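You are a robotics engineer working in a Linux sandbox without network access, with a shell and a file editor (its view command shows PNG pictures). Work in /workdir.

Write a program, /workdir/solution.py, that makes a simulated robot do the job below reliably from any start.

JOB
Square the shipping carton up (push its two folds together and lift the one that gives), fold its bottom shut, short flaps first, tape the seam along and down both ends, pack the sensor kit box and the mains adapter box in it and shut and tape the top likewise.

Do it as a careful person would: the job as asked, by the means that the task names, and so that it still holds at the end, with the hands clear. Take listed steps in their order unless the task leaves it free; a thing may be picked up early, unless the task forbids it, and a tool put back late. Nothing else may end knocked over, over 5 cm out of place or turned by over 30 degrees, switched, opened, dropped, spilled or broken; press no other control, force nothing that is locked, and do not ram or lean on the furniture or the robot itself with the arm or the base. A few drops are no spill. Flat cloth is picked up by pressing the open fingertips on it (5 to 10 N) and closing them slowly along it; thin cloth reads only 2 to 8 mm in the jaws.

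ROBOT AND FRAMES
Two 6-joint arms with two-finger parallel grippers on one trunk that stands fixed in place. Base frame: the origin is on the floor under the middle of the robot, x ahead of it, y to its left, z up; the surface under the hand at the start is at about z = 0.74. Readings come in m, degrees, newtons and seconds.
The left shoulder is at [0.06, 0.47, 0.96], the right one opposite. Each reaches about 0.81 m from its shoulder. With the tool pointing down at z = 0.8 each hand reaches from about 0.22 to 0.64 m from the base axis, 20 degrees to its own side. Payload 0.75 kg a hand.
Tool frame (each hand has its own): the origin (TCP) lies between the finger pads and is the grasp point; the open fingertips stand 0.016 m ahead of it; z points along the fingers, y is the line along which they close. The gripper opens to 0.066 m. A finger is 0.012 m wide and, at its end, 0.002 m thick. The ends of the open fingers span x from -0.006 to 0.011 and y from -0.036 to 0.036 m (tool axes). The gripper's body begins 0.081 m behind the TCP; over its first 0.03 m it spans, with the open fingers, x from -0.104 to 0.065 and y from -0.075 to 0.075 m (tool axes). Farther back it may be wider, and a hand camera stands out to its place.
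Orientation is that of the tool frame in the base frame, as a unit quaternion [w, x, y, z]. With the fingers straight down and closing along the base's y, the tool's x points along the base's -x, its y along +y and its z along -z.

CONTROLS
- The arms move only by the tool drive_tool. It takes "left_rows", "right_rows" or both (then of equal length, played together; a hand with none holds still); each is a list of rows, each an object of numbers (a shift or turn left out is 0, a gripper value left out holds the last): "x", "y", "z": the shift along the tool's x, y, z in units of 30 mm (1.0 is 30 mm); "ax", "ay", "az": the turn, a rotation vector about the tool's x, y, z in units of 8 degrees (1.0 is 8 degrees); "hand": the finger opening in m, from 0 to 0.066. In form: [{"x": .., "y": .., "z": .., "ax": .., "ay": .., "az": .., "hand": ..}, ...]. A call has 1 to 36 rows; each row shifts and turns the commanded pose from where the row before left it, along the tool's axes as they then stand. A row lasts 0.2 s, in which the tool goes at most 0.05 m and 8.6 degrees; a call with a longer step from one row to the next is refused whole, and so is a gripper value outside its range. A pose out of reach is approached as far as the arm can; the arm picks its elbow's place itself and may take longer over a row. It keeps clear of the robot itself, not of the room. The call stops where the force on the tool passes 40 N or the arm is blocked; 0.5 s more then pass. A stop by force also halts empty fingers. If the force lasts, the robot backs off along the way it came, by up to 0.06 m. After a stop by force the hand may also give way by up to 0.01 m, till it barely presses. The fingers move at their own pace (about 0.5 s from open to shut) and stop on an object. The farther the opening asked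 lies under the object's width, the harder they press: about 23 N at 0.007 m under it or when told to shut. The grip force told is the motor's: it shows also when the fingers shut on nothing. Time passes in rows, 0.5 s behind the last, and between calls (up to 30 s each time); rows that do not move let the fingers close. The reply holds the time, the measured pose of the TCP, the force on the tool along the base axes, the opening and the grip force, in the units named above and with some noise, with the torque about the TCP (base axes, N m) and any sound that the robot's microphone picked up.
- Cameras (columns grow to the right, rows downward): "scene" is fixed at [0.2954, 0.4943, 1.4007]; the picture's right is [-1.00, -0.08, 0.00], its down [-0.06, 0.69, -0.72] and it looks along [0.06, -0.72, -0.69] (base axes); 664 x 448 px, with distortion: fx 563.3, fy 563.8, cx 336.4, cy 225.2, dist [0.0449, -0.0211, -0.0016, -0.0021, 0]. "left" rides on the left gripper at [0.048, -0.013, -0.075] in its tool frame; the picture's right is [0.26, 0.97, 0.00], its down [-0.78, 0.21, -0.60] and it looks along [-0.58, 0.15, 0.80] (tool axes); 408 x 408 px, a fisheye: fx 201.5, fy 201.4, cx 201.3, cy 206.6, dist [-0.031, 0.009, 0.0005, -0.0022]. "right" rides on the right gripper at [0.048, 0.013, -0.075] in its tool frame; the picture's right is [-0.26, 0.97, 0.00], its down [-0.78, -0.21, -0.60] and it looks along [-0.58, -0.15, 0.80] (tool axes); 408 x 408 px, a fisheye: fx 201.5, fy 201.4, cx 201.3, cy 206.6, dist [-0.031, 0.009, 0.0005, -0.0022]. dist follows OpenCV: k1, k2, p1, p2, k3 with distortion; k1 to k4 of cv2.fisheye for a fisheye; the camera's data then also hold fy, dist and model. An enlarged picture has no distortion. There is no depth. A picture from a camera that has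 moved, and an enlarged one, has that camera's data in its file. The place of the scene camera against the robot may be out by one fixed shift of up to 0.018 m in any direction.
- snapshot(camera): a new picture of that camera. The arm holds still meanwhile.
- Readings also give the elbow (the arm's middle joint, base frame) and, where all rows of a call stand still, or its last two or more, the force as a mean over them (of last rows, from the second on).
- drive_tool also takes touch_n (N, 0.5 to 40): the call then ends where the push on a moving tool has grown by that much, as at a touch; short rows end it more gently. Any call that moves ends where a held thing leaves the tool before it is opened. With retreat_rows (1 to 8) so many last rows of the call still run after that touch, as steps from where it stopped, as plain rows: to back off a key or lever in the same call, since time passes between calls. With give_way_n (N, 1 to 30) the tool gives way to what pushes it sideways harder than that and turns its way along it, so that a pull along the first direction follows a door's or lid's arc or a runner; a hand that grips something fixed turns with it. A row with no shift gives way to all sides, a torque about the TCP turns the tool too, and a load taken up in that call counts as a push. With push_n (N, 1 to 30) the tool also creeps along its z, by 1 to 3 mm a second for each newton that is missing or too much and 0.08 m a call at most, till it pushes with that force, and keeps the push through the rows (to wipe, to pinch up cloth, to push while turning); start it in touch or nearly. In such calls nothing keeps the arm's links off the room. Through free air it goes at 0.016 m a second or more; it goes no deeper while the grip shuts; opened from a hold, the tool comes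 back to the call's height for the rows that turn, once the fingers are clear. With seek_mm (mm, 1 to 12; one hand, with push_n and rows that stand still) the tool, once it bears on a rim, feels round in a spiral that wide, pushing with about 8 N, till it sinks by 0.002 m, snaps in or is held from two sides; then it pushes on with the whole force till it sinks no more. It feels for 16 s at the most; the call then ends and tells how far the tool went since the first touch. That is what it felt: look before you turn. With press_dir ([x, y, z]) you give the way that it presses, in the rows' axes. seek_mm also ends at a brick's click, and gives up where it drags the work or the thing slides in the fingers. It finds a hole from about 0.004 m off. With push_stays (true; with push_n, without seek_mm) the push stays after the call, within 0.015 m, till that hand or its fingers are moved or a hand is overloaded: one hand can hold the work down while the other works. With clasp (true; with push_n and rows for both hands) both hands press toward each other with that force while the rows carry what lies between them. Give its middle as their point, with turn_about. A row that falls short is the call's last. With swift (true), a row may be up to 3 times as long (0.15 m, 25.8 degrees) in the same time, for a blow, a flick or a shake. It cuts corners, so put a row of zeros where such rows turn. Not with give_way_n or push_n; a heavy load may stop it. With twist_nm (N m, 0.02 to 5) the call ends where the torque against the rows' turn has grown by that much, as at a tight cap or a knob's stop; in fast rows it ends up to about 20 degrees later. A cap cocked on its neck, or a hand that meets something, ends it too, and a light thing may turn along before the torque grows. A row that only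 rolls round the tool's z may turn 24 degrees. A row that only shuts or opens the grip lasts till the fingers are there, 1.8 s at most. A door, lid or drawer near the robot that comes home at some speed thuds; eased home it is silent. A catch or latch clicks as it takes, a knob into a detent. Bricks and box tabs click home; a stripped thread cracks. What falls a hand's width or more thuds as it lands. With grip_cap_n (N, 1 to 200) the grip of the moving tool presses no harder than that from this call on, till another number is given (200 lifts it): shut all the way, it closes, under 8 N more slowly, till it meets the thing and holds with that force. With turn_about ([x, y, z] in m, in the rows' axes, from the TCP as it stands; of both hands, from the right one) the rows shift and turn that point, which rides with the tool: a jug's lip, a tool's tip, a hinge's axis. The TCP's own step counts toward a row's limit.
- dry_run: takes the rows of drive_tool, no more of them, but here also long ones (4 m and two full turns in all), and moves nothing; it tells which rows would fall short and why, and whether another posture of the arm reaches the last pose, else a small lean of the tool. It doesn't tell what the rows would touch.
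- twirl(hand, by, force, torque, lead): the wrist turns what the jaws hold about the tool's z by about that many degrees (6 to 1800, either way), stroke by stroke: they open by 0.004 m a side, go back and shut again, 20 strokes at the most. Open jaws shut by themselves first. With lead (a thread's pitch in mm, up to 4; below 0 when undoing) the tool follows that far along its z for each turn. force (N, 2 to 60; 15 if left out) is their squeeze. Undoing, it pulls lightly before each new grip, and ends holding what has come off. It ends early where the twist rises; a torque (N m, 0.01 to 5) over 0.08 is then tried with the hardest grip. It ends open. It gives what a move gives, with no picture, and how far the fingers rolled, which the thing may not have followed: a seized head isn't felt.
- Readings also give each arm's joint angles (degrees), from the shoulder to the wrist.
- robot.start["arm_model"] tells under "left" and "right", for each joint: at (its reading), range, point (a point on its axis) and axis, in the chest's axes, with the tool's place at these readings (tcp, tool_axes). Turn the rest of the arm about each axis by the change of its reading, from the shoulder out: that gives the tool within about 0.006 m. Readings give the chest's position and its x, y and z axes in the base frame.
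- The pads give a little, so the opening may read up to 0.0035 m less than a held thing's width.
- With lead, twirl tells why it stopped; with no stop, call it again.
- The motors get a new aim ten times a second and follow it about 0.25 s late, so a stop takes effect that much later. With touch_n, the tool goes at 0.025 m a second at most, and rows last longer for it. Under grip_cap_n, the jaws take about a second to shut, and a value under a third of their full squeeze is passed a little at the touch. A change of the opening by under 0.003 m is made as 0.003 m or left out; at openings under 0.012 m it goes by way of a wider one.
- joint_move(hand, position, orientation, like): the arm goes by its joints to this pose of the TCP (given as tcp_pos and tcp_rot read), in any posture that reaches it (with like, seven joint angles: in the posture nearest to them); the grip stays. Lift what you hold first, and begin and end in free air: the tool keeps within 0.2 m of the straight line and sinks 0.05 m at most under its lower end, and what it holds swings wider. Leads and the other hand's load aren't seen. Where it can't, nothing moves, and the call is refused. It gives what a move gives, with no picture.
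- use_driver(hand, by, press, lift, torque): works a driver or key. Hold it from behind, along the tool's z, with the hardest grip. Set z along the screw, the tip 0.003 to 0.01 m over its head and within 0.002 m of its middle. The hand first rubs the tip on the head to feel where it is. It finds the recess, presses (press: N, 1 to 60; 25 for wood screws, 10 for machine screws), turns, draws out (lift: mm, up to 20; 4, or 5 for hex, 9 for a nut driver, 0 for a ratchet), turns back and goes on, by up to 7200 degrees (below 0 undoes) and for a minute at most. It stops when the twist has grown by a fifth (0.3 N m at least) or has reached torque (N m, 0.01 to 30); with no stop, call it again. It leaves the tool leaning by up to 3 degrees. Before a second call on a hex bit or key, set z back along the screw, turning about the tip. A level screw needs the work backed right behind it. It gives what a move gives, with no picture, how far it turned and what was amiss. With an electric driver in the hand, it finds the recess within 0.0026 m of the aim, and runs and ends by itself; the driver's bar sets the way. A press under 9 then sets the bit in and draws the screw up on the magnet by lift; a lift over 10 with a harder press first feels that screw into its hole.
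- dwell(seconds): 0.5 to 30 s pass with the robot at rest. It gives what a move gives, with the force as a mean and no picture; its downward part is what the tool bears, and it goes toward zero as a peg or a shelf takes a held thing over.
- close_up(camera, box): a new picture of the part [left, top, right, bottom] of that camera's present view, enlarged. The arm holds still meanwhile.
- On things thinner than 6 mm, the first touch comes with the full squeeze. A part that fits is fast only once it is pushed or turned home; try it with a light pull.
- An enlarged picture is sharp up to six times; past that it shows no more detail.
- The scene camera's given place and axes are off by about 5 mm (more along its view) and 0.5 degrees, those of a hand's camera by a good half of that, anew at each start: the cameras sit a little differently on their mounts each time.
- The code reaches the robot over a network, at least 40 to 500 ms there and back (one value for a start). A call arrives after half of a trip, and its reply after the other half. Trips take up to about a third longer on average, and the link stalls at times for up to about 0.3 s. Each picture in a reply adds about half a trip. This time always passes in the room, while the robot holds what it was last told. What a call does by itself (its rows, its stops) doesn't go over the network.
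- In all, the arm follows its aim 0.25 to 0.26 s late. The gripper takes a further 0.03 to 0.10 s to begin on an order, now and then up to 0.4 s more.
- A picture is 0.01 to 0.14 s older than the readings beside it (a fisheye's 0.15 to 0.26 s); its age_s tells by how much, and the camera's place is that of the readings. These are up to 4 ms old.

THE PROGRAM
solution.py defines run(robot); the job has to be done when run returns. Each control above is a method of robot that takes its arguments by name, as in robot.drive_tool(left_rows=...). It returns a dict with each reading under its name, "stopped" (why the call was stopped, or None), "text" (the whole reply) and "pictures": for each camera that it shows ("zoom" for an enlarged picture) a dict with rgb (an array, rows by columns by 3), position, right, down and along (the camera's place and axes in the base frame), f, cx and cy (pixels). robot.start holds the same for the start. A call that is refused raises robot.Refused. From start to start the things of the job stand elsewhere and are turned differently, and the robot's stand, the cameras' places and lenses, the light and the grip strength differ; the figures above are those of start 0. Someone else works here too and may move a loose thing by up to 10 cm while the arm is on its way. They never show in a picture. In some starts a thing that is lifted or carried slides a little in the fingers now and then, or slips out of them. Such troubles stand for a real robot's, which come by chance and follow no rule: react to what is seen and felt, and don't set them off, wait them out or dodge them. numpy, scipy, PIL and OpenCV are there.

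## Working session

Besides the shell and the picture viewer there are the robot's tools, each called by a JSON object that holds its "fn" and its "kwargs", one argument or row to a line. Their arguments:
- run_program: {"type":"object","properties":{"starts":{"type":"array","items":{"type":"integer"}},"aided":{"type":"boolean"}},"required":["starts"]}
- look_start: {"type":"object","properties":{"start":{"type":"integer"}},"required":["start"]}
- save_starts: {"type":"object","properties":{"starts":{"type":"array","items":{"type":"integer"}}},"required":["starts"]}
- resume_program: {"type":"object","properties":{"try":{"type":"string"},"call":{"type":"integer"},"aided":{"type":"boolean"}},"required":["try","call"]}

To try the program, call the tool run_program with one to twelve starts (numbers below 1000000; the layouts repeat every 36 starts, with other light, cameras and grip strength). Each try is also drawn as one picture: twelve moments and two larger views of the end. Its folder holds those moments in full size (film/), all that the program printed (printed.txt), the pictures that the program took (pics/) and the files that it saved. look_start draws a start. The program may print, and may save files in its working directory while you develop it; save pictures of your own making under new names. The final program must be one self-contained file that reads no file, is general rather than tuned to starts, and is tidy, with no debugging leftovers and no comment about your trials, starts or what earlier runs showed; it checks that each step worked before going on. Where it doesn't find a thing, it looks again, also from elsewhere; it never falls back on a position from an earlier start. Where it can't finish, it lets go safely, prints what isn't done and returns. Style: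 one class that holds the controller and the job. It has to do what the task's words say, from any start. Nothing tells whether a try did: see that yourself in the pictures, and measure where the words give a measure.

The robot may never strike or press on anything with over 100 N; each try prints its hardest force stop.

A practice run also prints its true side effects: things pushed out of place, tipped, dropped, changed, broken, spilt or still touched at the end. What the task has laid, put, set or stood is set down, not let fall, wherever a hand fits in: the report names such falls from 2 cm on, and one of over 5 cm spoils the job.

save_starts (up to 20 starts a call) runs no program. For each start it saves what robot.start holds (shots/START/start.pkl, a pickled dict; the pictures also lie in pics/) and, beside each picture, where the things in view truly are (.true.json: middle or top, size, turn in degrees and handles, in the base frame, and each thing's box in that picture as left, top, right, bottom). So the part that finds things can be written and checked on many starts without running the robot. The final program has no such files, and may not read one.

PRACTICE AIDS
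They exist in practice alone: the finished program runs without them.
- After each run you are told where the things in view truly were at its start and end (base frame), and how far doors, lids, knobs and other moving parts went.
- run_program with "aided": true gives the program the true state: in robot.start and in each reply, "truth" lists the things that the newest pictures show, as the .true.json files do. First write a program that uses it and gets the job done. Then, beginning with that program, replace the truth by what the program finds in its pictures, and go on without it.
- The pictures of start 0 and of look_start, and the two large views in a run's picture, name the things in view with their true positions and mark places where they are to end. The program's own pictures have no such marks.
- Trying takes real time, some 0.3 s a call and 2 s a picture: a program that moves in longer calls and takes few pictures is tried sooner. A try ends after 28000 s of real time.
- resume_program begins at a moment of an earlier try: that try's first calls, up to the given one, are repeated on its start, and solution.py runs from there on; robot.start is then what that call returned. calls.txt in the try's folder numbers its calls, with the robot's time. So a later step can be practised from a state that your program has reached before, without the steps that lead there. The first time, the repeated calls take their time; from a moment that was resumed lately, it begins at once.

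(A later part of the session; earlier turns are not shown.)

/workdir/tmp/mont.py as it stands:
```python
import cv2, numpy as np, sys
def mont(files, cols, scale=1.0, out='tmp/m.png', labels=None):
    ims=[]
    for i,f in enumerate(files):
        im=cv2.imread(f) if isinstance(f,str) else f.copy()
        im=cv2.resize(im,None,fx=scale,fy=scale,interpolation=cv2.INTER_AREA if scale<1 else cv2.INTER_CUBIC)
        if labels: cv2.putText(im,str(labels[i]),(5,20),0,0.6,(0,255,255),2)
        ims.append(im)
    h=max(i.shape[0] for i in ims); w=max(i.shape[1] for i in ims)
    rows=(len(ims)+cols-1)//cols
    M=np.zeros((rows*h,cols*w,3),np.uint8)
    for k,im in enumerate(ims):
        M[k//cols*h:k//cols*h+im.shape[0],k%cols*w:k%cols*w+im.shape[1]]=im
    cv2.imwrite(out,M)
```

```bash
cd /workdir; cat src/b_arm.py
```

```text
class Arms:
    def __init__(self, robot):
        self.robot = robot
        self.state = robot.start
        self.shoulder = {h: vec(0.06, 0.47 * SIDE[h], 0.96) for h in HANDS}
        self.command = {h: self.pose(h) for h in HANDS}
        self.target = {h: self.joints(h) for h in HANDS}
        self.bias = {h: np.zeros(6) for h in HANDS}
        self.trend = {h: np.zeros(6) for h in HANDS}
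        self.push = {h: np.zeros(3) for h in HANDS}
        self.load = {h: np.zeros((0, 4)) for h in HANDS}
        self.working_point = {h: TIP * Z for h in HANDS}
        self.solids = {"platform": block((-0.13, 0, 0.63), (0.6, 1.6, 0.4))}
        self.random = np.random.default_rng(0)

    # ---- readings

    def call(self, name, **arguments):
        reply = getattr(self.robot, name)(**arguments)
        if "left_tcp_pos" in reply:
            self.state = reply
        return reply

    def pose(self, hand):
        w, x, y, z = self.state[hand + "_tcp_rot"]
        return np.array(self.state[hand + "_tcp_pos"], float), Rotation.from_quat([x, y, z, w]).as_matrix()

    def tips(self, hand):
        p, R = self.pose(hand)
        return p + TIP * R[:, 2]

    def joints(self, hand):
        return np.array(self.state[hand + "_joint angles"], float)[JOINTS]

    def opening(self, hand):
        return self.state[hand + "_grip_width"]

    def goal(self, hand):
        return self.forward(hand, self.target[hand])

    # ---- kinematics

    def links(self, hand, q):
        """Elbow, wrist, TCP, tool axes and joint axes for one set of joint angles or an array of them."""
        q = np.asarray(q, float)
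        s = -SIDE[hand]
        R1 = turn(2, s * q[..., 0])
        R2 = R1 @ turn(1, q[..., 1])
        R3 = R2 @ turn(1, q[..., 2])
        R4 = R3 @ turn(2, s * q[..., 3])
        R = R4 @ turn(1, q[..., 4]) @ turn(2, s * q[..., 5])
        elbow = self.shoulder[hand] + R2 @ ELBOW
        wrist = elbow + FOREARM * R3[..., 2]
        axes = [s * R1[..., 2], R1[..., 1], R1[..., 1], s * R3[..., 2], R4[..., 1], s * R[..., 2]]
        return elbow, wrist, wrist + HAND * R[..., 2], R, axes

    def forward(self, hand, q):
        return self.links(hand, q)[2:4]

    def yielding(self, hand, q, force):
        """How far the soft joints give (degrees) when the hand's working point presses with a force."""
        elbow, wrist, tcp, R, axes = self.links(hand, q)
        pivots = np.array([self.shoulder[hand]] * 2 + [elbow] + [wrist] * 3)
        return np.degrees(np.cross(axes, tcp + R @ self.working_point[hand] - pivots) @ force / STIFFNESS)

    def inverse(self, hand, pose, bend):
        """Joint angles for a pose with the wrist bent to the side `bend` (+1 or -1); None if out of reach."""
        p, R = pose
        s = -SIDE[hand]
        w = p - HAND * R[:, 2] - self.shoulder[hand]
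        upper, lean = np.linalg.norm(ELBOW), np.arctan2(ELBOW[0], ELBOW[2])
        c = (w @ w - upper ** 2 - FOREARM ** 2) / (2 * upper * FOREARM)
        if abs(c) > 0.975:
            return None
        e = np.arccos(c)
        q2 = np.arctan2(np.hypot(w[0], w[1]), w[2]) - np.arctan2(FOREARM * np.sin(e), upper + FOREARM * c) - lean
        M = (turn(2, bearing(w)) @ turn(1, np.degrees(q2 + e + lean))).T @ R
        q = np.degrees([s * np.arctan2(w[1], w[0]), q2, e + lean,
                        s * np.arctan2(bend * M[1, 2], bend * M[0, 2]),
                        bend * np.arccos(np.clip(M[2, 2], -1, 1)),
                        s * np.arctan2(bend * M[2, 1], -bend * M[2, 0])])
        return q if np.all(q >= LOW) and np.all(q <= HIGH) else None

    def follow(self, hand, poses, bend):
        """Joint angles along a row of close poses; None if the wrist would jump or a pose is out of reach."""
        path = []
        for pose in poses:
            q = self.inverse(hand, pose, bend)
            if q is None or abs(q[4]) < 8 or (path and np.abs(q - path[-1]).max() > 60):
                return None
            path.append(q)

    def posture(self, hand, poses):
        """The wrist bend in which the arm can go through all the poses with most to spare, and that spare."""
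        best = None, -1
        for bend in (1, -1):
            path = self.follow(hand, between(poses), bend)
            if path is not None:
                spare = min((path - LOW).min(), (HIGH - path).min(), np.abs(path[:, 4]).min() - 8)
                if spare > best[1]:
                    best = bend, spare
        return best

    # ---- keeping clear

    def spheres(self, hand, q, width=None):
        """Balls that cover the hand, its load and the arm: centres (..., n, 3) and radii."""
        y = (self.opening(hand) if width is None else width) / 2
        fingers = [(0, s * (y + out), z, r) for s in (-1, 1)
                   for out, z, r in ((0.001, 0.009, 0.007), (0.004, -0.008, 0.011), (0.008, -0.03, 0.017),
                                     (0.012, -0.058, 0.024))]
        body = [(0, -0.056, -0.092, 0.021), (0, 0.056, -0.092, 0.021), (0, 0, -0.1, 0.035),
                (0.047, -0.013 * SIDE[hand], -0.088, 0.02), (-0.08, 0, -0.1, 0.028), (-0.05, 0, -0.125, 0.028),
                (0, 0, -0.15, 0.035)]
        local = np.vstack([fingers, body, self.load[hand]])
        elbow, wrist, tcp, R, _ = self.links(hand, q)
        tool = tcp[..., None, :] + np.einsum("...ij,nj->...ni", R, local[:, :3])
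        arm = [wrist + (elbow - wrist) * t for t in np.linspace(0, 1, 6)]
        arm += [elbow + (self.shoulder[hand] - elbow) * t for t in (0.25, 0.5, 0.75, 1)]
        return np.concatenate([tool, np.stack(arm, -2)], -2), np.r_[local[:, 3], [0.038] * 6, [0.05] * 4]

    def clearance(self, hand, q, ignore=(), width=None, other=True):
        """The least distance of the arm at each set of joint angles from the known things and from the robot."""
        points, radii = self.spheres(hand, q, width)
        gaps = [(points[..., :-2, 2] - TABLE - radii[:-2]).min(-1)]
        gaps += [(gap_to(solid, points) - radii).min(-1) for name, solid in self.solids.items() if name not in ignore]
        pairs = [(points[..., 8:-10, :], radii[8:-10], points[..., -8:, :], radii[-8:] - 0.02)]
        if other:
            mate = HANDS[hand == "left"]
            pairs.append((points, radii, *self.spheres(mate, self.target[mate])))
        for a, ra, b, rb in pairs:
            apart = np.linalg.norm(a[..., :, None, :] - b[..., None, :, :], axis=-1) - ra[:, None] - rb
            gaps.append(apart.min((-1, -2)))
        return np.min(gaps, axis=0)

    def route(self, hand, end):
        """Corners in joint space from where the arm is to `end`, clear of everything known."""
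        start = self.target[hand]
        weight = vec(1.0, 1.0, 0.8, 0.4, 0.5, 0.25)
        ends = self.clearance(hand, np.array([start, end]))

        def free(a, b):
            q = np.linspace(a, b, int(np.abs((b - a) * weight).max() / 1.5) + 2)
            need = 0.03
            for at, gap in zip((start, end), ends):
                need = np.minimum(need, gap - 0.002 + 0.001 * np.linalg.norm((q - at) * weight, axis=1))
            return np.all(self.clearance(hand, q) >= need)

        if free(start, end):
            return [start, end]
        trees = [[(start, None)], [(end, None)]]
        for attempt in range(1500):
            mine, theirs = trees[attempt % 2], trees[1 - attempt % 2]
            base = mine[self.random.integers(len(mine))][0]
            q = base + self.random.normal(0, 12, 6) / weight + vec(0, -6, -3, 0, 0, 0)
            q = np.clip(q, np.maximum(LOW, vec(-40, -70, 20, -175, -105, -175)), HIGH)
            near = min(mine, key=lambda node: np.linalg.norm((node[0] - q) * weight))
            if not free(near[0], q):
                continue
            mine.append((q, near))
            near = min(theirs, key=lambda node: np.linalg.norm((node[0] - q) * weight))
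            if free(q, near[0]):
                halves = []
                for node in (mine[-1], near)[::1 - 2 * (attempt % 2)]:
                    halves.append([])
                    while node:
                        halves[-1].append(node[0])
                        node = node[1]
                corners = halves[0][::-1] + halves[1]
                for _ in range(40):
                    i = self.random.integers(1, len(corners) - 1) if len(corners) > 2 else 0
                    for share in (1, 0.5, 0.2) if i else ():
                        q = corners[i] + share * ((corners[i - 1] + corners[i + 1]) / 2 - corners[i])
                        if free(corners[i - 1], q) and free(q, corners[i + 1]):
                            corners[i:i + 1] = [] if share == 1 else [q]
                            break
                return corners
        raise Trouble(f"no clear way for the {hand} arm")

    # ---- moving

    def play(self, paths, grip=None, push=None, **options):
        """Run joint paths of equal length. `push` gives the force that a hand is to press with by the end."""
        count = len(next(iter(paths.values())))
        poses = {}
        for h, path in paths.items():
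            forces = np.linspace(self.push[h], (push or {}).get(h, self.push[h]), count + 1)[1:]
            aims = []
            for q, force in zip(path, forces):
                self.trend[h] = np.clip(self.trend[h] + (q - self.target[h]) / 0.15, -1, 1)
                self.target[h], self.push[h] = q, force
                aims.append(q + self.bias[h] + LAG * self.trend[h] - SAG + self.yielding(h, q, force))
            poses[h] = [self.command[h]] + list(zip(*self.forward(h, np.clip(aims, LOW - 1.5, HIGH + 1.5))))
        rows = {h: [] for h in paths}
        for i in range(count):
            parts = max(steps(poses[h][i], poses[h][i + 1], 0.048, 8.4) for h in paths)
            for h in paths:
                for k in range(parts):
                    (p0, R0), (p, R) = (blend(poses[h][i], poses[h][i + 1], t / parts) for t in (k, k + 1))
                    step = np.r_[R0.T @ (p - p0) / 0.03, np.degrees(rotvec(R0.T @ R)) / 8]
                    rows[h].append(dict(zip(("x", "y", "z", "ax", "ay", "az"), step.tolist())))
        for h in paths:
            self.command[h] = poses[h][-1]
            if grip and h in grip:
                rows[h][0]["hand"] = float(grip[h])
        for first in range(0, len(rows[h]), 36):
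            reply = self.call("drive_tool", **{h + "_rows": rows[h][first:first + 36] for h in rows}, **options)
            if reply["stopped"] or "out of reach" in reply["text"]:
                for h in paths:
                    self.command[h], self.target[h] = self.pose(h), self.joints(h)
                    self.bias[h], self.push[h] = np.zeros(6), np.zeros(3)
                raise Trouble(f"the arm stopped: {reply['stopped'] or 'out of reach'}")

    def go(self, pace=0.025, grip=None, push=None, **ways):
        """Move each named hand in straight lines through a pose or a list of poses, `pace` m a row."""
        ways = {h: [self.goal(h)] + ([way] if isinstance(way, tuple) else list(way)) for h, way in ways.items()}
        poses = {h: [way[0]] for h, way in ways.items()}
        for i in range(max(map(len, ways.values())) - 1):
            legs = {h: (way[min(i, len(way) - 1)], way[min(i + 1, len(way) - 1)]) for h, way in ways.items()}
            parts = max(steps(*leg, pace, min(7, 400 * pace)) for leg in legs.values())
            for h, leg in legs.items():
                poses[h] += [blend(*leg, (k + 1) / parts) for k in range(parts)]
        paths = {h: self.follow(h, poses[h][1:], np.sign(self.target[h][4])) for h in ways}
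        if any(path is None for path in paths.values()):
            raise Trouble("a move lies out of reach")
        self.play(paths, grip, push)

    def travel(self, hand, pose, bend=None, grip=None):
        """Take a hand through free air to a pose, changing the arm's posture if need be."""
        options = [q for b in ((bend,) if bend else (1, -1)) if (q := self.inverse(hand, pose, b)) is not None]
        if not options:
            raise Trouble(f"the {hand} hand can't reach")
        self.swing(hand, min(options, key=lambda q: np.abs(q - self.target[hand]).sum()), grip)

    def swing(self, hand, end, grip=None):
        corners, path = self.route(hand, end), []
        for a, b in zip(corners, corners[1:]):
            fine = list(zip(*self.forward(hand, np.linspace(a, b, 21))))
            parts = max(20 * max(steps(p, q, 0.04, 7.5, whole=False) for p, q in zip(fine, fine[1:])),
                        np.abs(b - a).max() / 8)
            path += list(np.linspace(a, b, int(parts) + 2)[1:])
        self.bias[hand] = np.zeros(6)
        self.play({hand: path}, None if grip is None else {hand: grip}, {hand: np.zeros(3)})

    def settle(self, *hands, within=0.002):
        """Take out what the soft joints lag behind their aim, in free air."""
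        for _ in range(4):
            off = [h for h in hands if np.linalg.norm(self.pose(h)[0] - self.goal(h)[0]) > within]
            if not off:
                break
            for h in off:
                short = self.target[h] - self.joints(h)
                self.bias[h] = np.clip(self.bias[h] + 0.7 * short, -2, 2)
                self.trend[h] = np.clip(self.trend[h] + short / 0.2, -1, 1)
            self.play({h: [self.target[h]] * 2 for h in off})

    def grip(self, **widths):
        self.call("drive_tool", **{h + "_rows": [{"hand": float(w)}] for h, w in widths.items()})
```

```bash
cd /workdir; cat src/d_job.py; cat dev/harness.py dev/aid.py; cat solution.py
```

```text
# The carton: half the distances between its hinges, their heights over the walls' middle, and a flap's depth.
LONG, WIDE, LOW_HINGE, HIGH_HINGE, FLAP, BOARD = 0.106, 0.0715, 0.0465, 0.0505, 0.075, 0.0035
# The tape gun, from the middle of its handle: x towards the roller, z along the roller's axle.
GRASP, ROLLER, ROLLER_RADIUS = vec(0.038, 0, -0.003), vec(0.234, -0.033, 0), 0.0125
GUN_TOOL = aim(0, 51, 180)
GUN_BALLS = np.array([(-0.045, 0, 0, 0.022), (-0.005, 0, 0, 0.022), (0.123, 0.025, 0, 0.062),
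                      (0.19, -0.02, 0, 0.033), (0.228, -0.028, 0, 0.028)])


class Job(Arms):
    def spot(self, along=0.0, across=0.0, up=0.0):
        """A point of the carton: along its seam to the left, across it to the near side, and up from its middle."""
        return self.carton[0] + self.carton[1] @ vec(along, across, up)

    def on_flap(self, out, angle, radius, off=0.0):
        """A point over the upper flap on the wall that faces `out`, folded in by `angle`, and the way to push it."""
        long = abs(out @ self.carton[1][:, 1]) > 0.7
        hinge = self.spot(up=HIGH_HINGE if long else LOW_HINGE) + out * (WIDE if long else LONG)
        a = np.radians(angle)
        face = out * np.cos(a) + Z * np.sin(a)
        return hinge + (Z * np.cos(a) - out * np.sin(a)) * radius + face * off, -face

    def place_carton(self, centre, yaw, height=FLAP):
        self.carton = np.asarray(centre, float), turn(2, yaw)
        top = centre[2] + HIGH_HINGE + height
        self.solids["carton"] = block((*centre[:2], (top + TABLE) / 2), (0.218, 0.155, top - TABLE), self.carton[1])

    def approach(self, ways, grip=None):
        """Bring hands to the first poses of their ways, in postures that reach the rest."""
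        for h, way in ways.items():
            bend = self.posture(h, way)[0]
            if bend is None:
                raise Trouble(f"the {h} hand can't reach")
            self.travel(h, way[0], bend, grip)
        self.settle(*ways)

    def shift(self, pace=0.025, grip=None, **moves):
        """Move hands by vectors, ending any push."""
        self.go(pace, grip, {h: np.zeros(3) for h in moves},
                **{h: (self.goal(h)[0] + move, self.goal(h)[1]) for h, move in moves.items()})

    def fold_long_flaps(self):
        t, w = self.carton[1].T[:2]
        out = {"left": -w, "right": w}
        tool = {"left": aim(bearing(-t) - 30, 45), "right": aim(bearing(-w) + 10, 60)}
        angles = (0, 20, 40, 60, 80, 93)
        ways = {}
        for h in HANDS:
            stages = [(0, 0.035)] + [(a, 0.007) for a in angles]
            ways[h] = [tips_at(self.on_flap(out[h], a, 0.056, off)[0] + t * (0.025 + SIDE[h] * 0.012 * a / 90), tool[h])
                       for a, off in stages]
        self.approach(ways, grip=0)
        for k, a in enumerate(angles):
            self.go(0.01, push={h: 5 * self.on_flap(out[h], a, 0)[1] for h in HANDS},
                    **{h: ways[h][k + 1] for h in HANDS})
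        self.note("long flaps down")
        self.go(0.012, push={h: np.zeros(3) for h in HANDS},
                **{h: [ways[h][-3], (ways[h][-4][0] + out[h] * 0.03 + Z * 0.05, tool[h])] for h in HANDS})

    def take_gun(self):
        handle, G = self.find_gun()
        for skew in (0, 3, -3, 6, -6, 9, -9):
            tool = turn(2, skew) @ G @ GUN_TOOL
            way = [(handle + G @ GRASP + Z * up, tool) for up in (0.07, 0, 0.1)]
            if self.posture("right", way)[1] > 1.5:
                break
        self.approach({"right": way}, grip=0.06)
        self.go(0.012, right=way[1])
        self.settle("right")
        self.grip(right=0)
        self.gun_home = way[1]
        self.gun_in_hand = -GUN_TOOL.T @ GRASP, GUN_TOOL.T
        p, R = self.gun_in_hand
        self.load["right"] = np.c_[p + GUN_BALLS[:, :3] @ R.T, GUN_BALLS[:, 3]]
        self.working_point["right"] = p + R @ ROLLER
        del self.solids["gun"]
        self.go(0.01, right=way[2])

    def roller_at(self, along, up, lean, across=0.0):
        """The right hand's pose with the roller's axle at a place over the seam and the handle leaning ahead."""
        t, w = self.carton[1].T[:2]
        G = rotation(w * np.radians(lean)) @ np.column_stack([-Z, -t, w])
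        tool = G @ self.gun_in_hand[1].T
        return self.spot(along, across, up) - tool @ self.working_point["right"], tool

    def return_gun(self):
        p, R = self.gun_home
        self.approach({"right": [(p + Z * 0.07, R), (p, R)]})
        self.go(0.008, right=(p + Z * 0.002, R), push={"right": -3 * Z})
        self.grip(right=0.06)
        self.load["right"], self.working_point["right"] = np.zeros((0, 4)), TIP * Z
        self.shift(0.012, right=Z * 0.08)

    def clasp_way(self, end, yaw, rolls, tool_roll, contact, pitches):
        """Both hands' poses and pushes for clasping the short walls and rolling the carton over to a new place."""
        start, first = self.carton[0], bearing(self.carton[1][:, 0])
        place = lambda centre, yaw, roll: centre + turn(2, yaw) @ turn(0, roll) @ contact
        a, b = place(start, first, rolls[0]), place(end, yaw, rolls[1])
        middle = vec(max(0.38, (a[0] + b[0]) / 2), (a[1] + b[1]) / 2, 0.93)
        stages = [(a, first, 0, 0.04), (a, first, 0, 0), (a + Z * 0.05, first, 0, 0)]
        stages += [(middle, 95, share, 0) for share in np.linspace(0, 1, 9)]
        stages += [(b + Z * 0.05, yaw, 1, 0), (b, yaw, 1, 0), (b, yaw, 1, 0.04)]
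        ways, pushes = {h: [] for h in HANDS}, []
        for point, heads, share, off in stages:
            C = turn(2, heads) @ turn(0, rolls[0] + (rolls[1] - rolls[0]) * share)
            pitch = pitches[0] + (pitches[1] - pitches[0]) * (1 - np.cos(np.pi * share)) / 2
            for h in HANDS:
                tool = C @ aim(90 + 90 * SIDE[h], pitch, tool_roll)
                ways[h].append(tips_at(point + C[:, 0] * SIDE[h] * (LONG + 0.004 + off), tool))
            pushes.append({h: -9 * SIDE[h] * C[:, 0] * (off == 0) for h in HANDS})
        return ways, pushes

    def clasp(self, ways, pushes, grip):
        self.approach(ways, grip)
        for k, push in enumerate(pushes[1:], 1):
            self.go(0.01 if k in (1, len(pushes) - 2) else 0.015, push=push, **{h: ways[h][k] for h in HANDS})

    def carry(self, end, yaw):
        """Move the carton between two fingertips."""
        start, first = self.carton[0], bearing(self.carton[1][:, 0])
        end = vec(*end[:2], start[2])
        tool = {h: aim((first + yaw) / 2 - 10 + 90 + 90 * SIDE[h], 42) for h in HANDS}
        stages = [(0, 0, 0.035), (0, 0, 0)] + [(share, 0.012, 0) for share in np.linspace(0, 1, 5)] + [(1, 0, 0), (1, 0, 0.035)]
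        ways, pushes = {h: [] for h in HANDS}, []
        for share, up, off in stages:
            t = heading(first + (yaw - first) * share)
            for h in HANDS:
                point = start + (end - start) * share + Z * (0.018 + up) + t * SIDE[h] * (LONG + 0.004 + off)
                ways[h].append(tips_at(point, tool[h]))
            pushes.append({h: -6 * SIDE[h] * t * (off == 0) for h in HANDS})
        self.clasp(ways, pushes, 0)
        self.place_carton(end, yaw)
# dev-only helpers, exec'd after the src files
import pickle,glob,os,sys,time
np.set_printoptions(precision=4,suppress=True,linewidth=220)
class DevMixin:
    def dev_init(s,src=None):
        s._truth={}; s._log=[]; s._marks={}; s._note(s.robot.start)
        if src:
            f=glob.glob(f'/workdir/runs/{src}*/marks.pkl')
            if f:
                M=pickle.load(open(f[0],'rb')); t=min(M,key=lambda k:abs(k-s.robot.start['time_s']))
                print('restored',M[t]['_name'],t,s.robot.start['time_s']); s.__dict__.update(pickle.loads(M[t]['d'])); s._marks={k:v for k,v in M.items() if k<=t}
            else:
                L=pickle.load(open(glob.glob(f'/workdir/runs/{src}*/cmd.pkl')[0],'rb'))
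                s.command=dict(L[max(k for k in L if k<=s.robot.start['time_s']+0.05)]); s._n=0
            C=[l.split() for l in open(glob.glob(f'/workdir/runs/{src}*/calls.txt')[0]) if l[0].isdigit()]
            s._n=max(int(l[0]) for l in C if float(l[1])<=s.robot.start['time_s']+0.05)
    _n=0
    def _note(s,r):
        for t in r.get('truth',[]) or []: s._truth[t['name']]=t
    def call(s,name,**k):
        s._n+=1
        r=super().call(name,**k); s._note(r)
        if name=='drive_tool':
            for h in HANDS:
                q=s.inverse(h,s.command[h],np.sign(s.target[h][4]))
                if q is not None: s._log.append((h,q,s.joints(h),r[h+'_force'],r[h+'_wrist_torque']))
        ex=[l for l in r['text'].split('\n') if l and not l.startswith(('time_s','left_','right_','chest','left joints allow','right joints allow','stops so far')) and name not in ('close_up','snapshot','dry_run')]
        if ex: print(f'  !![{s._n}]',' / '.join(ex)[:400])
        return r
    def mark(s,name):
        d={k:v for k,v in s.__dict__.items() if k not in('robot','state','_marks','_log')}; d['_w']={h:s.opening(h) for h in HANDS}
        s._marks[s.state['time_s']]={'_name':name,'d':pickle.dumps(d)}
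        pickle.dump(s._marks,open('marks.pkl','wb')); pickle.dump(s._log,open('log.pkl','wb')); print(f'== MARK {name} call {s._n} t={s.state["time_s"]}')
    def show(s,tag='',hs=HANDS):
        for h in ([hs] if isinstance(hs,str) else hs):
            p,R=s.pose(h); pc,Rc=s.goal(h)
            print(f"[{s._n}] {tag} {h[0]} tip={s.tips(h).round(3)} dp={((p-pc)*1000).round()} dR={np.degrees(rotvec(R@Rc.T)).round()} F={np.round(s.state[h+'_force'])} w={s.opening(h)} q={s.joints(h).round()}")
    def T(s,k): return s._truth['shipping carton '+k] if 'shipping carton '+k in s._truth else s._truth[k]
    def tbox(s):
        W={k:vec(*s.T(k+' wall')['centre']) for k in('left','right')}
        return (W['left']+W['right'])/2,bearing(W['right']-W['left'])
    def fl(s,tag='',snap=True):
        if snap: s.call('snapshot',camera='scene')
        g=lambda k:s._truth.get('shipping carton '+k,{}).get('now',-99)
        c,y=s.tbox()
        print(f"[{s._n}] {tag} wall {g('left wall'):.0f} bot L{g('left bottom flap'):.0f} R{g('right bottom flap'):.0f} F{g('front bottom flap'):.0f} B{g('back bottom flap'):.0f} top L{g('left top flap'):.0f} R{g('right top flap'):.0f} F{g('front top flap'):.0f} B{g('back top flap'):.0f} c={c.round(3)} yaw={y:.0f} tilt={s._truth['shipping carton']['tilt']}")
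    def zoom(s,P,half=70,cam='scene'):
        sys.path.insert(0,'/workdir/dev'); import lib
        if cam!='scene' or not hasattr(s,'_scene'):
            c=s.call('snapshot',camera=cam)['pictures'][cam]
            if cam=='scene': s._scene=c
        else: c=s._scene
        H,W=c['rgb'].shape[:2]; u=lib.project(c,np.array(P))[0]; hx=half*W/H
        u=np.clip(u,[hx,half],[W-1-hx,H-1-half])
        return s.call('close_up',camera=cam,box=[int(b) for b in (u[0]-hx,u[1]-half,u[0]+hx,u[1]+half)])['pictures']['zoom']
    def gaps(s,hand,pose,solids,bend=None,width=None,skip=(0,4)):
        q=s.inverse(hand,pose,bend or np.sign(s.target[hand][4]))
        if q is None: return 'unreachable'
        P,r=s.spheres(hand,q,width); out=[]
        for k,sol in solids.items():
            g=gap_to(sol,P)-r; g[list(skip)]=9
            if g.min()<0.012: out.append(f'{k}:{g.argmin()}:{g.min()*1000:.0f}')
        return ' '.join(out)
def flap_block(c,n,half,length,phi):
    a=np.radians(phi); along=Z*np.cos(a)-n*np.sin(a); face=n*np.cos(a)+Z*np.sin(a)
    return block(c+n*half+along*0.0375,(0.075,length,0.0035),np.c_[along,np.cross(face,along),face])
class Aid:
    def note(s,tag): s.fl(tag); s.show(tag)
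    def see_carton(s,height=FLAP):
        s.call('snapshot',camera='scene'); c,y=s.tbox()
        if 'OFFLINE' in globals() and hasattr(s,'carton'): c,y=s.carton[0],bearing(s.carton[1][:,0])-180
        s.place_carton(c,y+180,height)
    def find_gun(s):
        g=s._truth.get('red tape gun') or {'centre':[0.526,-0.412,0.769],'size':[0.307,0.125,0.058],'yaw':-12,'handles':[[0.4312,-0.4094,0.769]]}; s._truth['red tape gun']=g; G=turn(2,g['yaw']); H=vec(*g['handles'][0])
        s.solids['gun']=block(g['centre'],g['size'],G); return H,G
    def true_roller(s):
        s.call('snapshot',camera='scene'); g=s.T('red tape gun'); H=vec(*g['handles'][0]); p,R=s.pose('right'); G=R@s.gun_in_hand[1]
        a=G@unit((0.0933,0.0172,0)); b=unit(vec(*g['centre'])-H); G2=rotation(np.cross(a,b))@G
        r=H+G2@ROLLER; nom=p+R@s.working_point['right']
        print('   roller true',((r-s.carton[0])@s.carton[1]*1000).round(),'read',((nom-s.carton[0])@s.carton[1]*1000).round(),'drot',np.degrees(np.cross(a,b)@G).round(1),'yaw',g['yaw'],'tilt',g['tilt'],'F',np.round(vec(*s.state['right_force'])@s.carton[1]),'w',s.opening('right'))
        return r,G2
for f in ('src/a_geom','src/b_arm','src/d_job','dev/harness','dev/aid'): exec(open(f'/workdir/{f}.py').read())
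class D(Aid,DevMixin,Job): pass
def run(robot):
    d=D(robot); d.dev_init('045'); t,w=d.carton[1].T[:2]
    d.grip(left=0.066); d.zoom(d.spot(0.1,0,0.02),90,'left')
    d.see_carton(0.005); d.carry((0.39,-0.03),90); d.note('carried'); d.see_carton(0.005); d.mark('carried')
    W,P=d.clasp_way(vec(0.39,0.02,0.7925),90,(0,180),0,vec(0,0,-0.028),(30,-30))
    d.approach(W,0.05)
    for k in range(1,len(P)):
        d.go(0.012,push=P[k],**{h:W[h][k] for h in HANDS})
        if k in (1,3,7,11,13): d.note(k)
    d.place_carton(vec(0.39,0.02,0.7925),90); d.fl(); d.mark('flipped'); d.zoom(d.spot(),110)
```

```bash
cd /workdir; cat runs/046*/printed.txt | cut -c1-260; ls runs/046*/ runs/046*/film runs/046*/pics; cat runs/046*/calls.txt | tail -30 | cut -c1-200; cat tmp/v.py; python3 -c "
import json
d=json.load(open('shots/9/pics/'+sorted(__import__('os').listdir('shots/9/pics'))[-1]))
print(d if len(str(d))<6000 else str(d)[:6000])"
```

```text
restored taped 380.4 382.8
[228] carried wall 92 bot L102 R102 F91 B91 top L0 R0 F0 B1 c=[ 0.34  -0.036  0.866] yaw=-88 tilt=90
[228] carried l tip=[0.388 0.114 0.885] dp=[-2. -1.  1.] dR=[-0. -0. -0.] F=[ 4. -3. -2.] w=0.0 q=[  33.   16.  116.   74.   35. -108.]
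[228] carried r tip=[ 0.39  -0.175  0.886] dp=[ 0. -0.  1.] dR=[ 0. -0. -0.] F=[ 5.  2. -2.] w=0.0 q=[  21.   18.  112.   61.   56. -118.]
== MARK carried call 229 t=408.1
[235] 1 wall 92 bot L102 R102 F91 B91 top L0 R0 F0 B1 c=[ 0.342 -0.037  0.866] yaw=-90 tilt=90
[235] 1 l tip=[0.335 0.076 0.836] dp=[-1.  2. -2.] dR=[-0.  0.  0.] F=[-4. 19.  2.] w=0.0503 q=[  38.   26.  123.  108.   45. -146.]
[235] 1 r tip=[ 0.341 -0.148  0.837] dp=[-2. -2. -1.] dR=[-0.  1. -0.] F=[ -3. -18.   2.] w=0.0498 q=[  25.   24.  128.   95.   53. -147.]
[238] 3 wall 92 bot L102 R102 F91 B91 top L0 R0 F0 B1 c=[ 0.364 -0.012  0.886] yaw=-87 tilt=89
[238] 3 l tip=[0.367 0.101 0.926] dp=[-3. -1. -4.] dR=[ 0.  1. -0.] F=[-2. 14. -5.] w=0.0502 q=[  32.   13.  120.   88.   44. -121.]
[238] 3 r tip=[ 0.389 -0.12   0.927] dp=[-0. -3. -3.] dR=[-0.  1. -1.] F=[ -3. -17.  -0.] w=0.05 q=[  25.   18.  111.   76.   56. -119.]
[243] 7 wall 92 bot L102 R102 F91 B91 top L-0 R1 F0 B1 c=[ 0.27  -0.013  0.864] yaw=-82 tilt=86
[243] 7 l tip=[0.352 0.085 0.932] dp=[-18. -17.   2.] dR=[-0. -0. -3.] F=[ 3. -1. -4.] w=0.0503 q=[ 31.  28. 124. 119.  76. -67.]
[243] 7 r tip=[ 0.365 -0.096  0.93 ] dp=[-24.  22.  -0.] dR=[-0.  0.  4.] F=[ 5.  2. -3.] w=0.0498 q=[ 25.  32. 114. 104.  81. -58.]
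[248] 11 wall 92 bot L102 R102 F91 B90 top L0 R1 F0 B1 c=[ 0.28  -0.012  0.863] yaw=-85 tilt=88
[248] 11 l tip=[0.349 0.083 0.936] dp=[-20. -19.   6.] dR=[-1.  0. -3.] F=[-4.  2. -0.] w=0.0503 q=[ 35.  12. 119.  89.  44.  59.]
[248] 11 r tip=[ 0.361 -0.093  0.934] dp=[-27.  25.   3.] dR=[1. 0. 4.] F=[-4. -3. -0.] w=0.05 q=[ 30.  18. 111.  77.  57.  61.]
  !![250] stopped in row 5 (left hand): the force on the tool passed its limit at 41 N (the readings are from after the stop); the commanded pose is now the measured one
Traceback (most recent call last):
  File "solution.py", line 10, in run
    d.go(0.012,push=P[k],**{h:W[h][k] for h in HANDS})
    ~~~~^^^^^^^^^^^^^^^^^^^^^^^^^^^^^^^^^^^^^^^^^^^^^^
  File "<string>", line 227, in go
  File "<string>", line 213, in play
<run_path>.Trouble: the arm stopped: stopped in row 5 (left hand): the force on the tool passed its limit at 41 N (the readings are from after the stop); the commanded pose is now the measured one
runs/046_start9/:
calls.txt
film
film.png
log.pkl
marks.pkl
pics
printed.txt
solution.py

runs/046_start9/film:
00_349s.png
01_367s.png
02_383s.png
03_387s.png
04_408s.png
05_409s.png
06_409s.png
07_419s.png
08_423s.png
09_432s.png
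10_441s.png
11_446s.png

runs/046_start9/pics:
266_scene.json
266_scene.png
268_left.json
268_left.png
269_zoom.json
269_zoom.png
270_scene.json
270_scene.png
285_scene.json
285_scene.png
286_scene.json
286_scene.png
292_scene.json
292_scene.png
295_scene.json
295_scene.png
300_scene.json
300_scene.png
305_scene.json
305_scene.png
221 399.3 s drive_tool
222 401.0 s drive_tool
223 402.3 s drive_tool
224 403.7 s drive_tool
225 405.1 s drive_tool
226 406.5 s drive_tool
227 408.1 s drive_tool
228 408.5 s snapshot
229 409.2 s snapshot
230 411.6 s drive_tool
231 413.8 s drive_tool
232 415.1 s drive_tool
233 416.5 s drive_tool
234 418.2 s drive_tool
235 418.6 s snapshot
236 420.8 s drive_tool
237 423.0 s drive_tool
238 423.5 s snapshot
239 425.6 s drive_tool
240 427.6 s drive_tool
241 429.8 s drive_tool
242 431.9 s drive_tool
243 432.3 s snapshot
244 434.8 s drive_tool
245 436.9 s drive_tool
246 438.9 s drive_tool
247 440.9 s drive_tool
248 441.4 s snapshot
249 443.8 s drive_tool
250 445.6 s drive_tool
import sys,glob,os; sys.path.insert(0,'/workdir/tmp')
from mont import mont
# usage: v.py run pattern cols scale [slice]
run=sorted(glob.glob(f'/workdir/runs/{sys.argv[1]}*'))[-1]
pats=sys.argv[2].split(',')
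f=sorted({x for p in pats for x in glob.glob(f'{run}/pics/*{p}*.png') if not os.path.basename(x).startswith('000')})
if len(sys.argv)>5: f=eval('f['+sys.argv[5]+']')
mont(f,int(sys.argv[3]),float(sys.argv[4]),'/workdir/tmp/m.png',[os.path.basename(x)[:-4] for x in f]); print(len(f))
{'time_s': 0.0, 'things': [{'name': 'sensor kit box', 'centre': [0.631, 0.087, 0.76], 'size': [0.11, 0.054, 0.04], 'yaw': 86.0, 'tilt': 0, 'foot_top_z': [0.74, 0.78], 'box': [396, 182, 430, 232]}, {'name': 'shipping carton inside', 'top': [0.406, -0.058, 0.818], 'size': [0.198, 0.138], 'yaw': -90.0}, {'name': 'mains adapter box', 'centre': [0.5, 0.184, 0.76], 'size': [0.082, 0.05, 0.04], 'yaw': 149.0, 'tilt': 0, 'foot_top_z': [0.74, 0.78], 'box': [326, 164, 368, 199]}, {'name': 'shipping carton back bottom flap', 'centre': [0.36, -0.208, 0.751], 'handles': [[0.33, -0.242, 0.751]], 'moves': 'turns', 'axis': [-0.01, -1.0, 0.0], 'pivot': [0.398, -0.208, 0.751], 'now': 0.0, 'shut_open': [90.0, 0.0], 'box': [277, 295, 329, 410]}, {'name': 'shipping carton left bottom flap', 'centre': [0.366, -0.028, 0.748], 'handles': [[0.336, -0.052, 0.749]], 'moves': 'turns', 'axis': [-0.01, -1.0, 0.03], 'pivot': [0.404, -0.028, 0.748], 'now': 0.0, 'shut_open': [90.0, 0.0], 'box': [276, 236, 319, 297]}, {'name': 'shipping carton front bottom flap', 'centre': [0.361, -0.058, 0.742], 'handles': [[0.332, -0.024, 0.742]], 'moves': 'turns', 'axis': [0.01, 1.0, 0.0], 'pivot': [0.4, -0.058, 0.742], 'now': 0.0, 'shut_open': [90.0, 0.0], 'box': [275, 240, 317, 300]}, {'name': 'blue patch lead', 'centre': [0.363, 0.322, 0.743], 'corners': [[0.3, 0.337, 0.742], [0.301, 0.302, 0.742], [0.441, 0.298, 0.746], [0.441, 0.346, 0.746]], 'top_z': 0.746, 'box': [286, 155, 316, 160]}, {'name': 'shipping carton right bottom flap', 'centre':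 [0.364, -0.238, 0.744], 'handles': [[0.334, -0.214, 0.744]], 'moves': 'turns', 'axis': [0.01, 1.0, -0.03], 'pivot': [0.402, -0.238, 0.744], 'now': -0.0, 'shut_open': [90.0, 0.0], 'box': [286, 404, 329, 411]}, {'name': 'shipping carton back wall', 'centre': [0.449, -0.209, 0.751], 'moves': 'turns', 'axis': [-1.0, 0.01, 0.0], 'pivot': [0.448, -0.314, 0.749], 'now': 178.0, 'shut_open': [90.0, 0.0], 'box': [316, 288, 392, 406]}, {'name': 'shipping carton left wall', 'centre': [0.45, -0.029, 0.748], 'moves': 'turns', 'axis': [-1.0, 0.01, 0.0], 'pivot': [0.45, -0.104, 0.749], 'now': 2.0, 'shut_open': [90.0, 0.0], 'box': [312, 230, 368, 293]}, {'name': 'blue patch plug', 'centre': [0.472, 0.298, 0.746], 'size': [0.012, 0.012, 0.046], 'yaw': -90.0, 'tilt': 90, 'foot_top_z': [0.74, 0.752]}, {'name': 'shipping carton right wall', 'centre': [0.449, -0.239, 0.744], 'moves': 'turns', 'axis': [-1.0, 0.01, 0.0], 'pivot': [0.449, -0.164, 0.743], 'now': 2.0, 'shut_open': [90.0, 0.0], 'box': [332, 399, 389, 407]}, {'name': 'blue patch plug', 'centre': [0.472, 0.346, 0.746], 'size': [0.012, 0.012, 0.046], 'yaw': -90.0, 'tilt': 90, 'foot_top_z': [0.74, 0.752]}, {'name': 'shipping carton left top flap', 'centre': [0.535, -0.029, 0.748], 'handles': [[0.565, -0.03, 0.748]], 'moves': 'turns', 'axis': [0.01, 1.0, -0.03], 'pivot': [0.497, -0.029, 0.748], 'now': 0.0, 'shut_open': [90.0, 0.0], 'box': [356, 228, 405, 288]}, {'name': 'shipping carton back top flap', 'centre': [0.538, -0.209, 0.751], 'handles': [[0.568, -0.21, 0.751]], 'moves': 'turns', 'axis': [0.01, 1.0, 0.0], 'pivot': [0.5, -0.209, 0.751], 'now': 0.0, 'shut_open': [90.0, 0.0], 'box': [370, 285, 437, 396]}, {'name': 'shipping carton front top flap', 'centre': [0.539, -0.059, 0.742], 'handles': [[0.569, -0.06, 0.742]], 'moves': 'turns',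 'axis': [-0.01, -1.0, 0.0], 'pivot': [0.501, -0.059, 0.742], 'now': 0.0, 'shut_open': [90.0, 0.0], 'box': [370, 229, 407, 289]}]}
```

```bash
cd /workdir; cat dev/lib.py | head -120; cat dev/layouts.py; cat dev/offline.py
```

```text
import numpy as np, cv2, pickle, os, json
from scipy.spatial.transform import Rotation as Rot
np.set_printoptions(precision=4,suppress=True,linewidth=200)
A=np.array
def unit(v):
    v=A(v,float); return v/np.linalg.norm(v)
def q2R(q): return Rot.from_quat([q[1],q[2],q[3],q[0]]).as_matrix()
def R2q(R):
    q=Rot.from_matrix(R).as_quat(); return [float(q[3]),float(q[0]),float(q[1]),float(q[2])]
def rv(axis,deg): return Rot.from_rotvec(unit(axis)*np.radians(deg)).as_matrix()
def logR(R): return Rot.from_matrix(R).as_rotvec()
def expR(v): return Rot.from_rotvec(v).as_matrix()
def frame(z,y=None,x=None):
    z=unit(z)
    if y is not None:
        x=unit(np.cross(y,z))
    else:
        x=unit(A(x,float)-z*np.dot(x,z))
    return np.column_stack([x,np.cross(z,x),z])
DOWN=frame([0,0,-1],y=[0,1,0])
X,Y,Z=np.eye(3)
# arm: ViperX-like
def fk(side,q):
    s=1 if side=='left' else -1
    q=np.radians(q)
    R=rv(Z,np.degrees(-s*q[0])); p=A([0.06,0.47*s,0.96])
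    R=R@expR(Y*q[1]); p=p+R@A([0.06,0,0.3]); el=p
    return R,p
class Chain:
    def __init__(s,m,chest=(0,0,0.96)):
        k=[0,1,3,4,5,6]
        s.at=A(m['at'])[k]; s.rng=A(m['range'])[k]; s.pt=A(m['point'])[k]+chest; s.ax=A([unit(a) for a in A(m['axis'])[k]])
        s.tcp=A(m['tcp'])+chest; u,_,vt=np.linalg.svd(A(m['tool_axes']).T); s.R=u@vt
    def fk(s,q,full=False):
        R=np.eye(3); t=np.zeros(3); pts=[];axs=[]
        for i in range(6):
            pts.append(R@s.pt[i]+t); axs.append(R@s.ax[i])
            Ri=expR(s.ax[i]*np.radians(q[i]-s.at[i]))
            t=t+R@(s.pt[i]-Ri@s.pt[i]); R=R@Ri
        p=R@s.tcp+t
        if full: return p,R@s.R,A(pts),A(axs)
        return p,R@s.R
    def jac(s,q):
        p,R,pts,axs=s.fk(q,True)
        return np.vstack([np.cross(axs,p-pts).T,axs.T])
    def ik(s,p,R,q0,it=60):
        q=A(q0,float)
        for _ in range(it):
            pp,RR,pts,axs=s.fk(q,True)
            e=np.r_[p-pp,0.2*logR(R@RR.T)]
            if np.linalg.norm(e)<1e-5: break
            J=np.vstack([np.cross(axs,pp-pts).T,0.2*axs.T])
            d=J.T@np.linalg.solve(J@J.T+1e-5*np.eye(6),e)
            d*=min(1,0.3/np.abs(d).max())
            q=np.clip(q+np.degrees(d),s.rng[:,0],s.rng[:,1])
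        return q,np.linalg.norm(e)
def project(cam,P):
    P=np.atleast_2d(P)-A(cam['position']); M=A([cam['right'],cam['down'],cam['along']]); c=P@M.T
    f=cam['f']; fy=cam.get('fy',f); mod=cam.get('model')
    if mod=='fisheye':
        r=np.hypot(c[:,0],c[:,1])+1e-12; th=np.arctan2(r,c[:,2]); k=cam['dist']
        d=th*(1+k[0]*th**2+k[1]*th**4+k[2]*th**6+k[3]*th**8); x=c[:,0]/r*d; y=c[:,1]/r*d
    else:
        x=c[:,0]/c[:,2]; y=c[:,1]/c[:,2]
        if mod=='radial':
            k1,k2,p1,p2,k3=cam['dist']; r2=x*x+y*y; g=1+k1*r2+k2*r2**2+k3*r2**3
            x,y=x*g+2*p1*x*y+p2*(r2+2*x*x), y*g+p1*(r2+2*y*y)+2*p2*x*y
    return np.column_stack([cam['cx']+f*x,cam['cy']+fy*y])
def rays(cam,uv):
    uv=np.atleast_2d(A(uv,float)); f=cam['f']; fy=cam.get('fy',f); mod=cam.get('model')
    x=(uv[:,0]-cam['cx'])/f; y=(uv[:,1]-cam['cy'])/fy
    if mod=='fisheye':
        d=np.hypot(x,y)+1e-12; th=d.copy(); k=cam['dist']
        for _ in range(8): th=d/(1+k[0]*th**2+k[1]*th**4+k[2]*th**6+k[3]*th**8)
        c=np.column_stack([x/d*np.sin(th),y/d*np.sin(th),np.cos(th)])
    else:
        if mod=='radial':
            k1,k2,p1,p2,k3=cam['dist']; x0,y0=x.copy(),y.copy()
            for _ in range(8):
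                r2=x*x+y*y; g=1+k1*r2+k2*r2**2+k3*r2**3
                x,y=(x0-2*p1*x*y-p2*(r2+2*x*x))/g,(y0-p1*(r2+2*y*y)-2*p2*x*y)/g
        c=np.column_stack([x,y,np.ones_like(x)]); c/=np.linalg.norm(c,axis=1)[:,None]
    return c@A([cam['right'],cam['down'],cam['along']])
def onplane(cam,uv,z):
    d=rays(cam,uv); o=A(cam['position']); return o+d*((z-o[2])/d[:,2])[:,None]
def loadpic(path):
    c=json.load(open(path[:-4]+'.json')); c['rgb']=cv2.imread(path)[:,:,::-1].copy(); return c
class Dev:
    def __init__(s,robot):
        s.rb=robot; s.r=robot.start; s.truth={}; s.n=0; s.note(s.r)
        s.cmd={h:s.pose(h) for h in ('left','right')}
        m=pickle.load(open('/workdir/shots/0/start.pkl','rb'))['arm_model']; s.ch={h:Chain(m[h]) for h in m}
    def note(s,r):
        if 'left_tcp_pos' in r: s.r=r
        for t in r.get('truth',[]) or []: s.truth[t['name']]=t
        return r
    def call(s,name,**k):
        s.n+=1
        r=s.note(getattr(s.rb,name)(**k))
        ex=[l for l in r['text'].split('\n') if not l.startswith(('time_s','left_','right_','chest','left joints allow','right joints allow','stops so far')) and name not in ('close_up','snapshot','dry_run')]
        if ex: print(f'  !![{s.n}]',' / '.join(ex)[:400])
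        return r
    def jmove(s,h,p,R,like=None):
        k={} if like is None else {'like':[float(v) for v in np.insert(A(like,float),2,0)]}
        r=s.call('joint_move',hand=h,position=[float(v) for v in p],orientation=R2q(R),**k); s.cmd[h]=(A(p,float),R); return r
    def pose(s,h): return A(s.r[h+'_tcp_pos']),q2R(s.r[h+'_tcp_rot'])
    def q(s,h): return A(s.r[h+'_joint angles'])[[0,1,3,4,5,6]]
    def show(s,tag='',hs=('left','right')):
        for h in hs:
            p,R=s.pose(h); pc,Rc=s.cmd[h]
            print(f"[{s.n}] {tag} {h[0]} tip={(p+R[:,2]*0.016).round(4)} dp={((p-pc)*1000).round()} dR={np.degrees(logR(R@Rc.T)).round()} F={np.round(s.r[h+'_force'])} w={s.r[h+'_grip_width']} q={s.q(h).round()}")
    def rows(s,start,poses):
        p,R=start; out=[]
        for p2,R2 in poses:
            d=R.T@(p2-p)/0.03; a=np.degrees(logR(R.T@R2))/8
            out.append(dict(x=float(d[0]),y=float(d[1]),z=float(d[2]),ax=float(a[0]),ay=float(a[1]),az=float(a[2]))); p,R=p2,R2
        return out
    def move(s,left=None,right=None,step=0.03,ang=7,grip=None,n=None,**kw):
        """left/right: (p,R) or list of (p,R)"""
        way={h:([t] if isinstance(t,tuple) else list(t)) for h,t in (('left',left),('right',right)) if t is not None}
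import json,glob,numpy as np,cv2,sys
sys.path.insert(0,'/workdir/dev')
def things(s):
    T={}
    for f in sorted(glob.glob(f'/workdir/shots/{s}/pics/*.true.json')):
        d=json.load(open(f)); d=d if isinstance(d,list) else d.get('things',d)
        for t in d: T.setdefault(t['name'],t)
    return T
if __name__=='__main__':
    names={}
    for s in range(36):
        T=things(s)
        for k in T: names.setdefault(k,[]).append(s)
    for k,v in names.items():
        if 'carton' in k and 'leaflet' not in k: continue
        t=things(v[0])[k]; print(k,len(v),{a:b for a,b in t.items() if a in('centre','size','yaw','foot_top_z','top_z','tilt')})
# dry check of solution.py with a perfectly tracking stand-in: offline.py RUN MARK  |  offline.py start N
import sys,glob,pickle,os,numpy as np
from scipy.spatial.transform import Rotation
os.makedirs('/tmp/off',exist_ok=True); os.chdir('/tmp/off')
G={'__name__':'sol'}; exec(open('/workdir/solution.py').read(),G)
Arms=G.get('Arms') or G['Packer']; HANDS=G['HANDS']
S0=pickle.load(open('/workdir/shots/0/start.pkl','rb'))
class Fake:
    Refused=RuntimeError
    def __init__(s):
        s.start=S0; s.a=Arms.__new__(Arms); s.a.shoulder={h:np.array([0.06,0.47*G['SIDE'][h],0.96]) for h in HANDS}
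        if sys.argv[1]=='start':
            sys.path.insert(0,'/workdir/dev'); import layouts
            st=pickle.load(open(f'/workdir/shots/{sys.argv[2]}/start.pkl','rb')); s.t=0; s.truth=list(layouts.things(int(sys.argv[2])).values())
            s.q={h:np.array(st[h+'_joint angles'])[[0,1,3,4,5,6]] for h in HANDS}; s.cmd={h:s.a.forward(h,s.q[h]) for h in HANDS}; s.w={h:0.066 for h in HANDS}
        else:
            M=pickle.load(open(glob.glob(f'/workdir/runs/{sys.argv[1]}*/marks.pkl')[0],'rb')); s.t=[k for k in M if M[k]['_name']==sys.argv[2]][-1]
            d=pickle.loads(M[s.t]['d']); s.q=dict(d['target']); s.cmd=dict(d['command']); s.truth=list(d['_truth'].values()); s.w=d.get('_w',{h:0.0 for h in HANDS})
        s.start=s.reply()
    def reply(s):
        r={'time_s':s.t,'stopped':None,'text':'','truth':s.truth,'pictures':{**S0['pictures'],'zoom':S0['pictures']['scene']}}
        for h in HANDS:
            p,R=s.cmd[h]; x,y,z,w=Rotation.from_matrix(R).as_quat()
            r.update({h+'_tcp_pos':list(p),h+'_tcp_rot':[w,x,y,z],h+'_force':[0,0,0],h+'_wrist_torque':[0,0,0],h+'_grip_width':s.w[h],h+'_gripper_force':0,h+'_joint angles':list(np.insert(s.q[h],2,0))})
        return r
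    def drive_tool(s,**k):
        for h in HANDS:
            for row in k.get(h+'_rows',[]):
                p,R=s.cmd[h]; g=lambda *n:np.array([row.get(i,0) for i in n])
                assert np.linalg.norm(g('x','y','z'))*0.03<=0.05 and np.linalg.norm(g('ax','ay','az'))*8<=8.6
                s.cmd[h]=p+R@g('x','y','z')*0.03,R@Rotation.from_rotvec(np.radians(g('ax','ay','az')*8)).as_matrix(); s.w[h]=row.get('hand',s.w[h])
                o=[q for b in(1,-1) if (q:=s.a.inverse(h,s.cmd[h],b)) is not None]
                if o: s.q[h]=min(o,key=lambda q:np.abs(q-s.q[h]).sum())
        s.t+=0.5+0.2*max(len(k.get(h+'_rows',[])) for h in HANDS); return s.reply()
    def __getattr__(s,n): return lambda **k:s.reply()
G['OFFLINE']=True
G['run'](Fake())
```

```bash
cd /workdir; python3 tmp/v.py 046 270_scene,285_scene,292_scene,295_scene,300_scene,269_zoom 2 1.0; head -c 1500 runs/046*/pics/270_scene.json
```

```text
6
{"position": [0.3773, -0.5663, 1.4933], "right": [0.991, -0.134, 0.0], "down": [-0.1023, -0.7569, -0.6455], "along": [0.0865, 0.6397, -0.7638], "f": 459.4, "cx": 336.4, "cy": 225.2, "fy": 459.8, "dist": [0.0449, -0.0211, -0.0016, -0.0021, 0], "model": "radial", "age_s": 0.064}
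```

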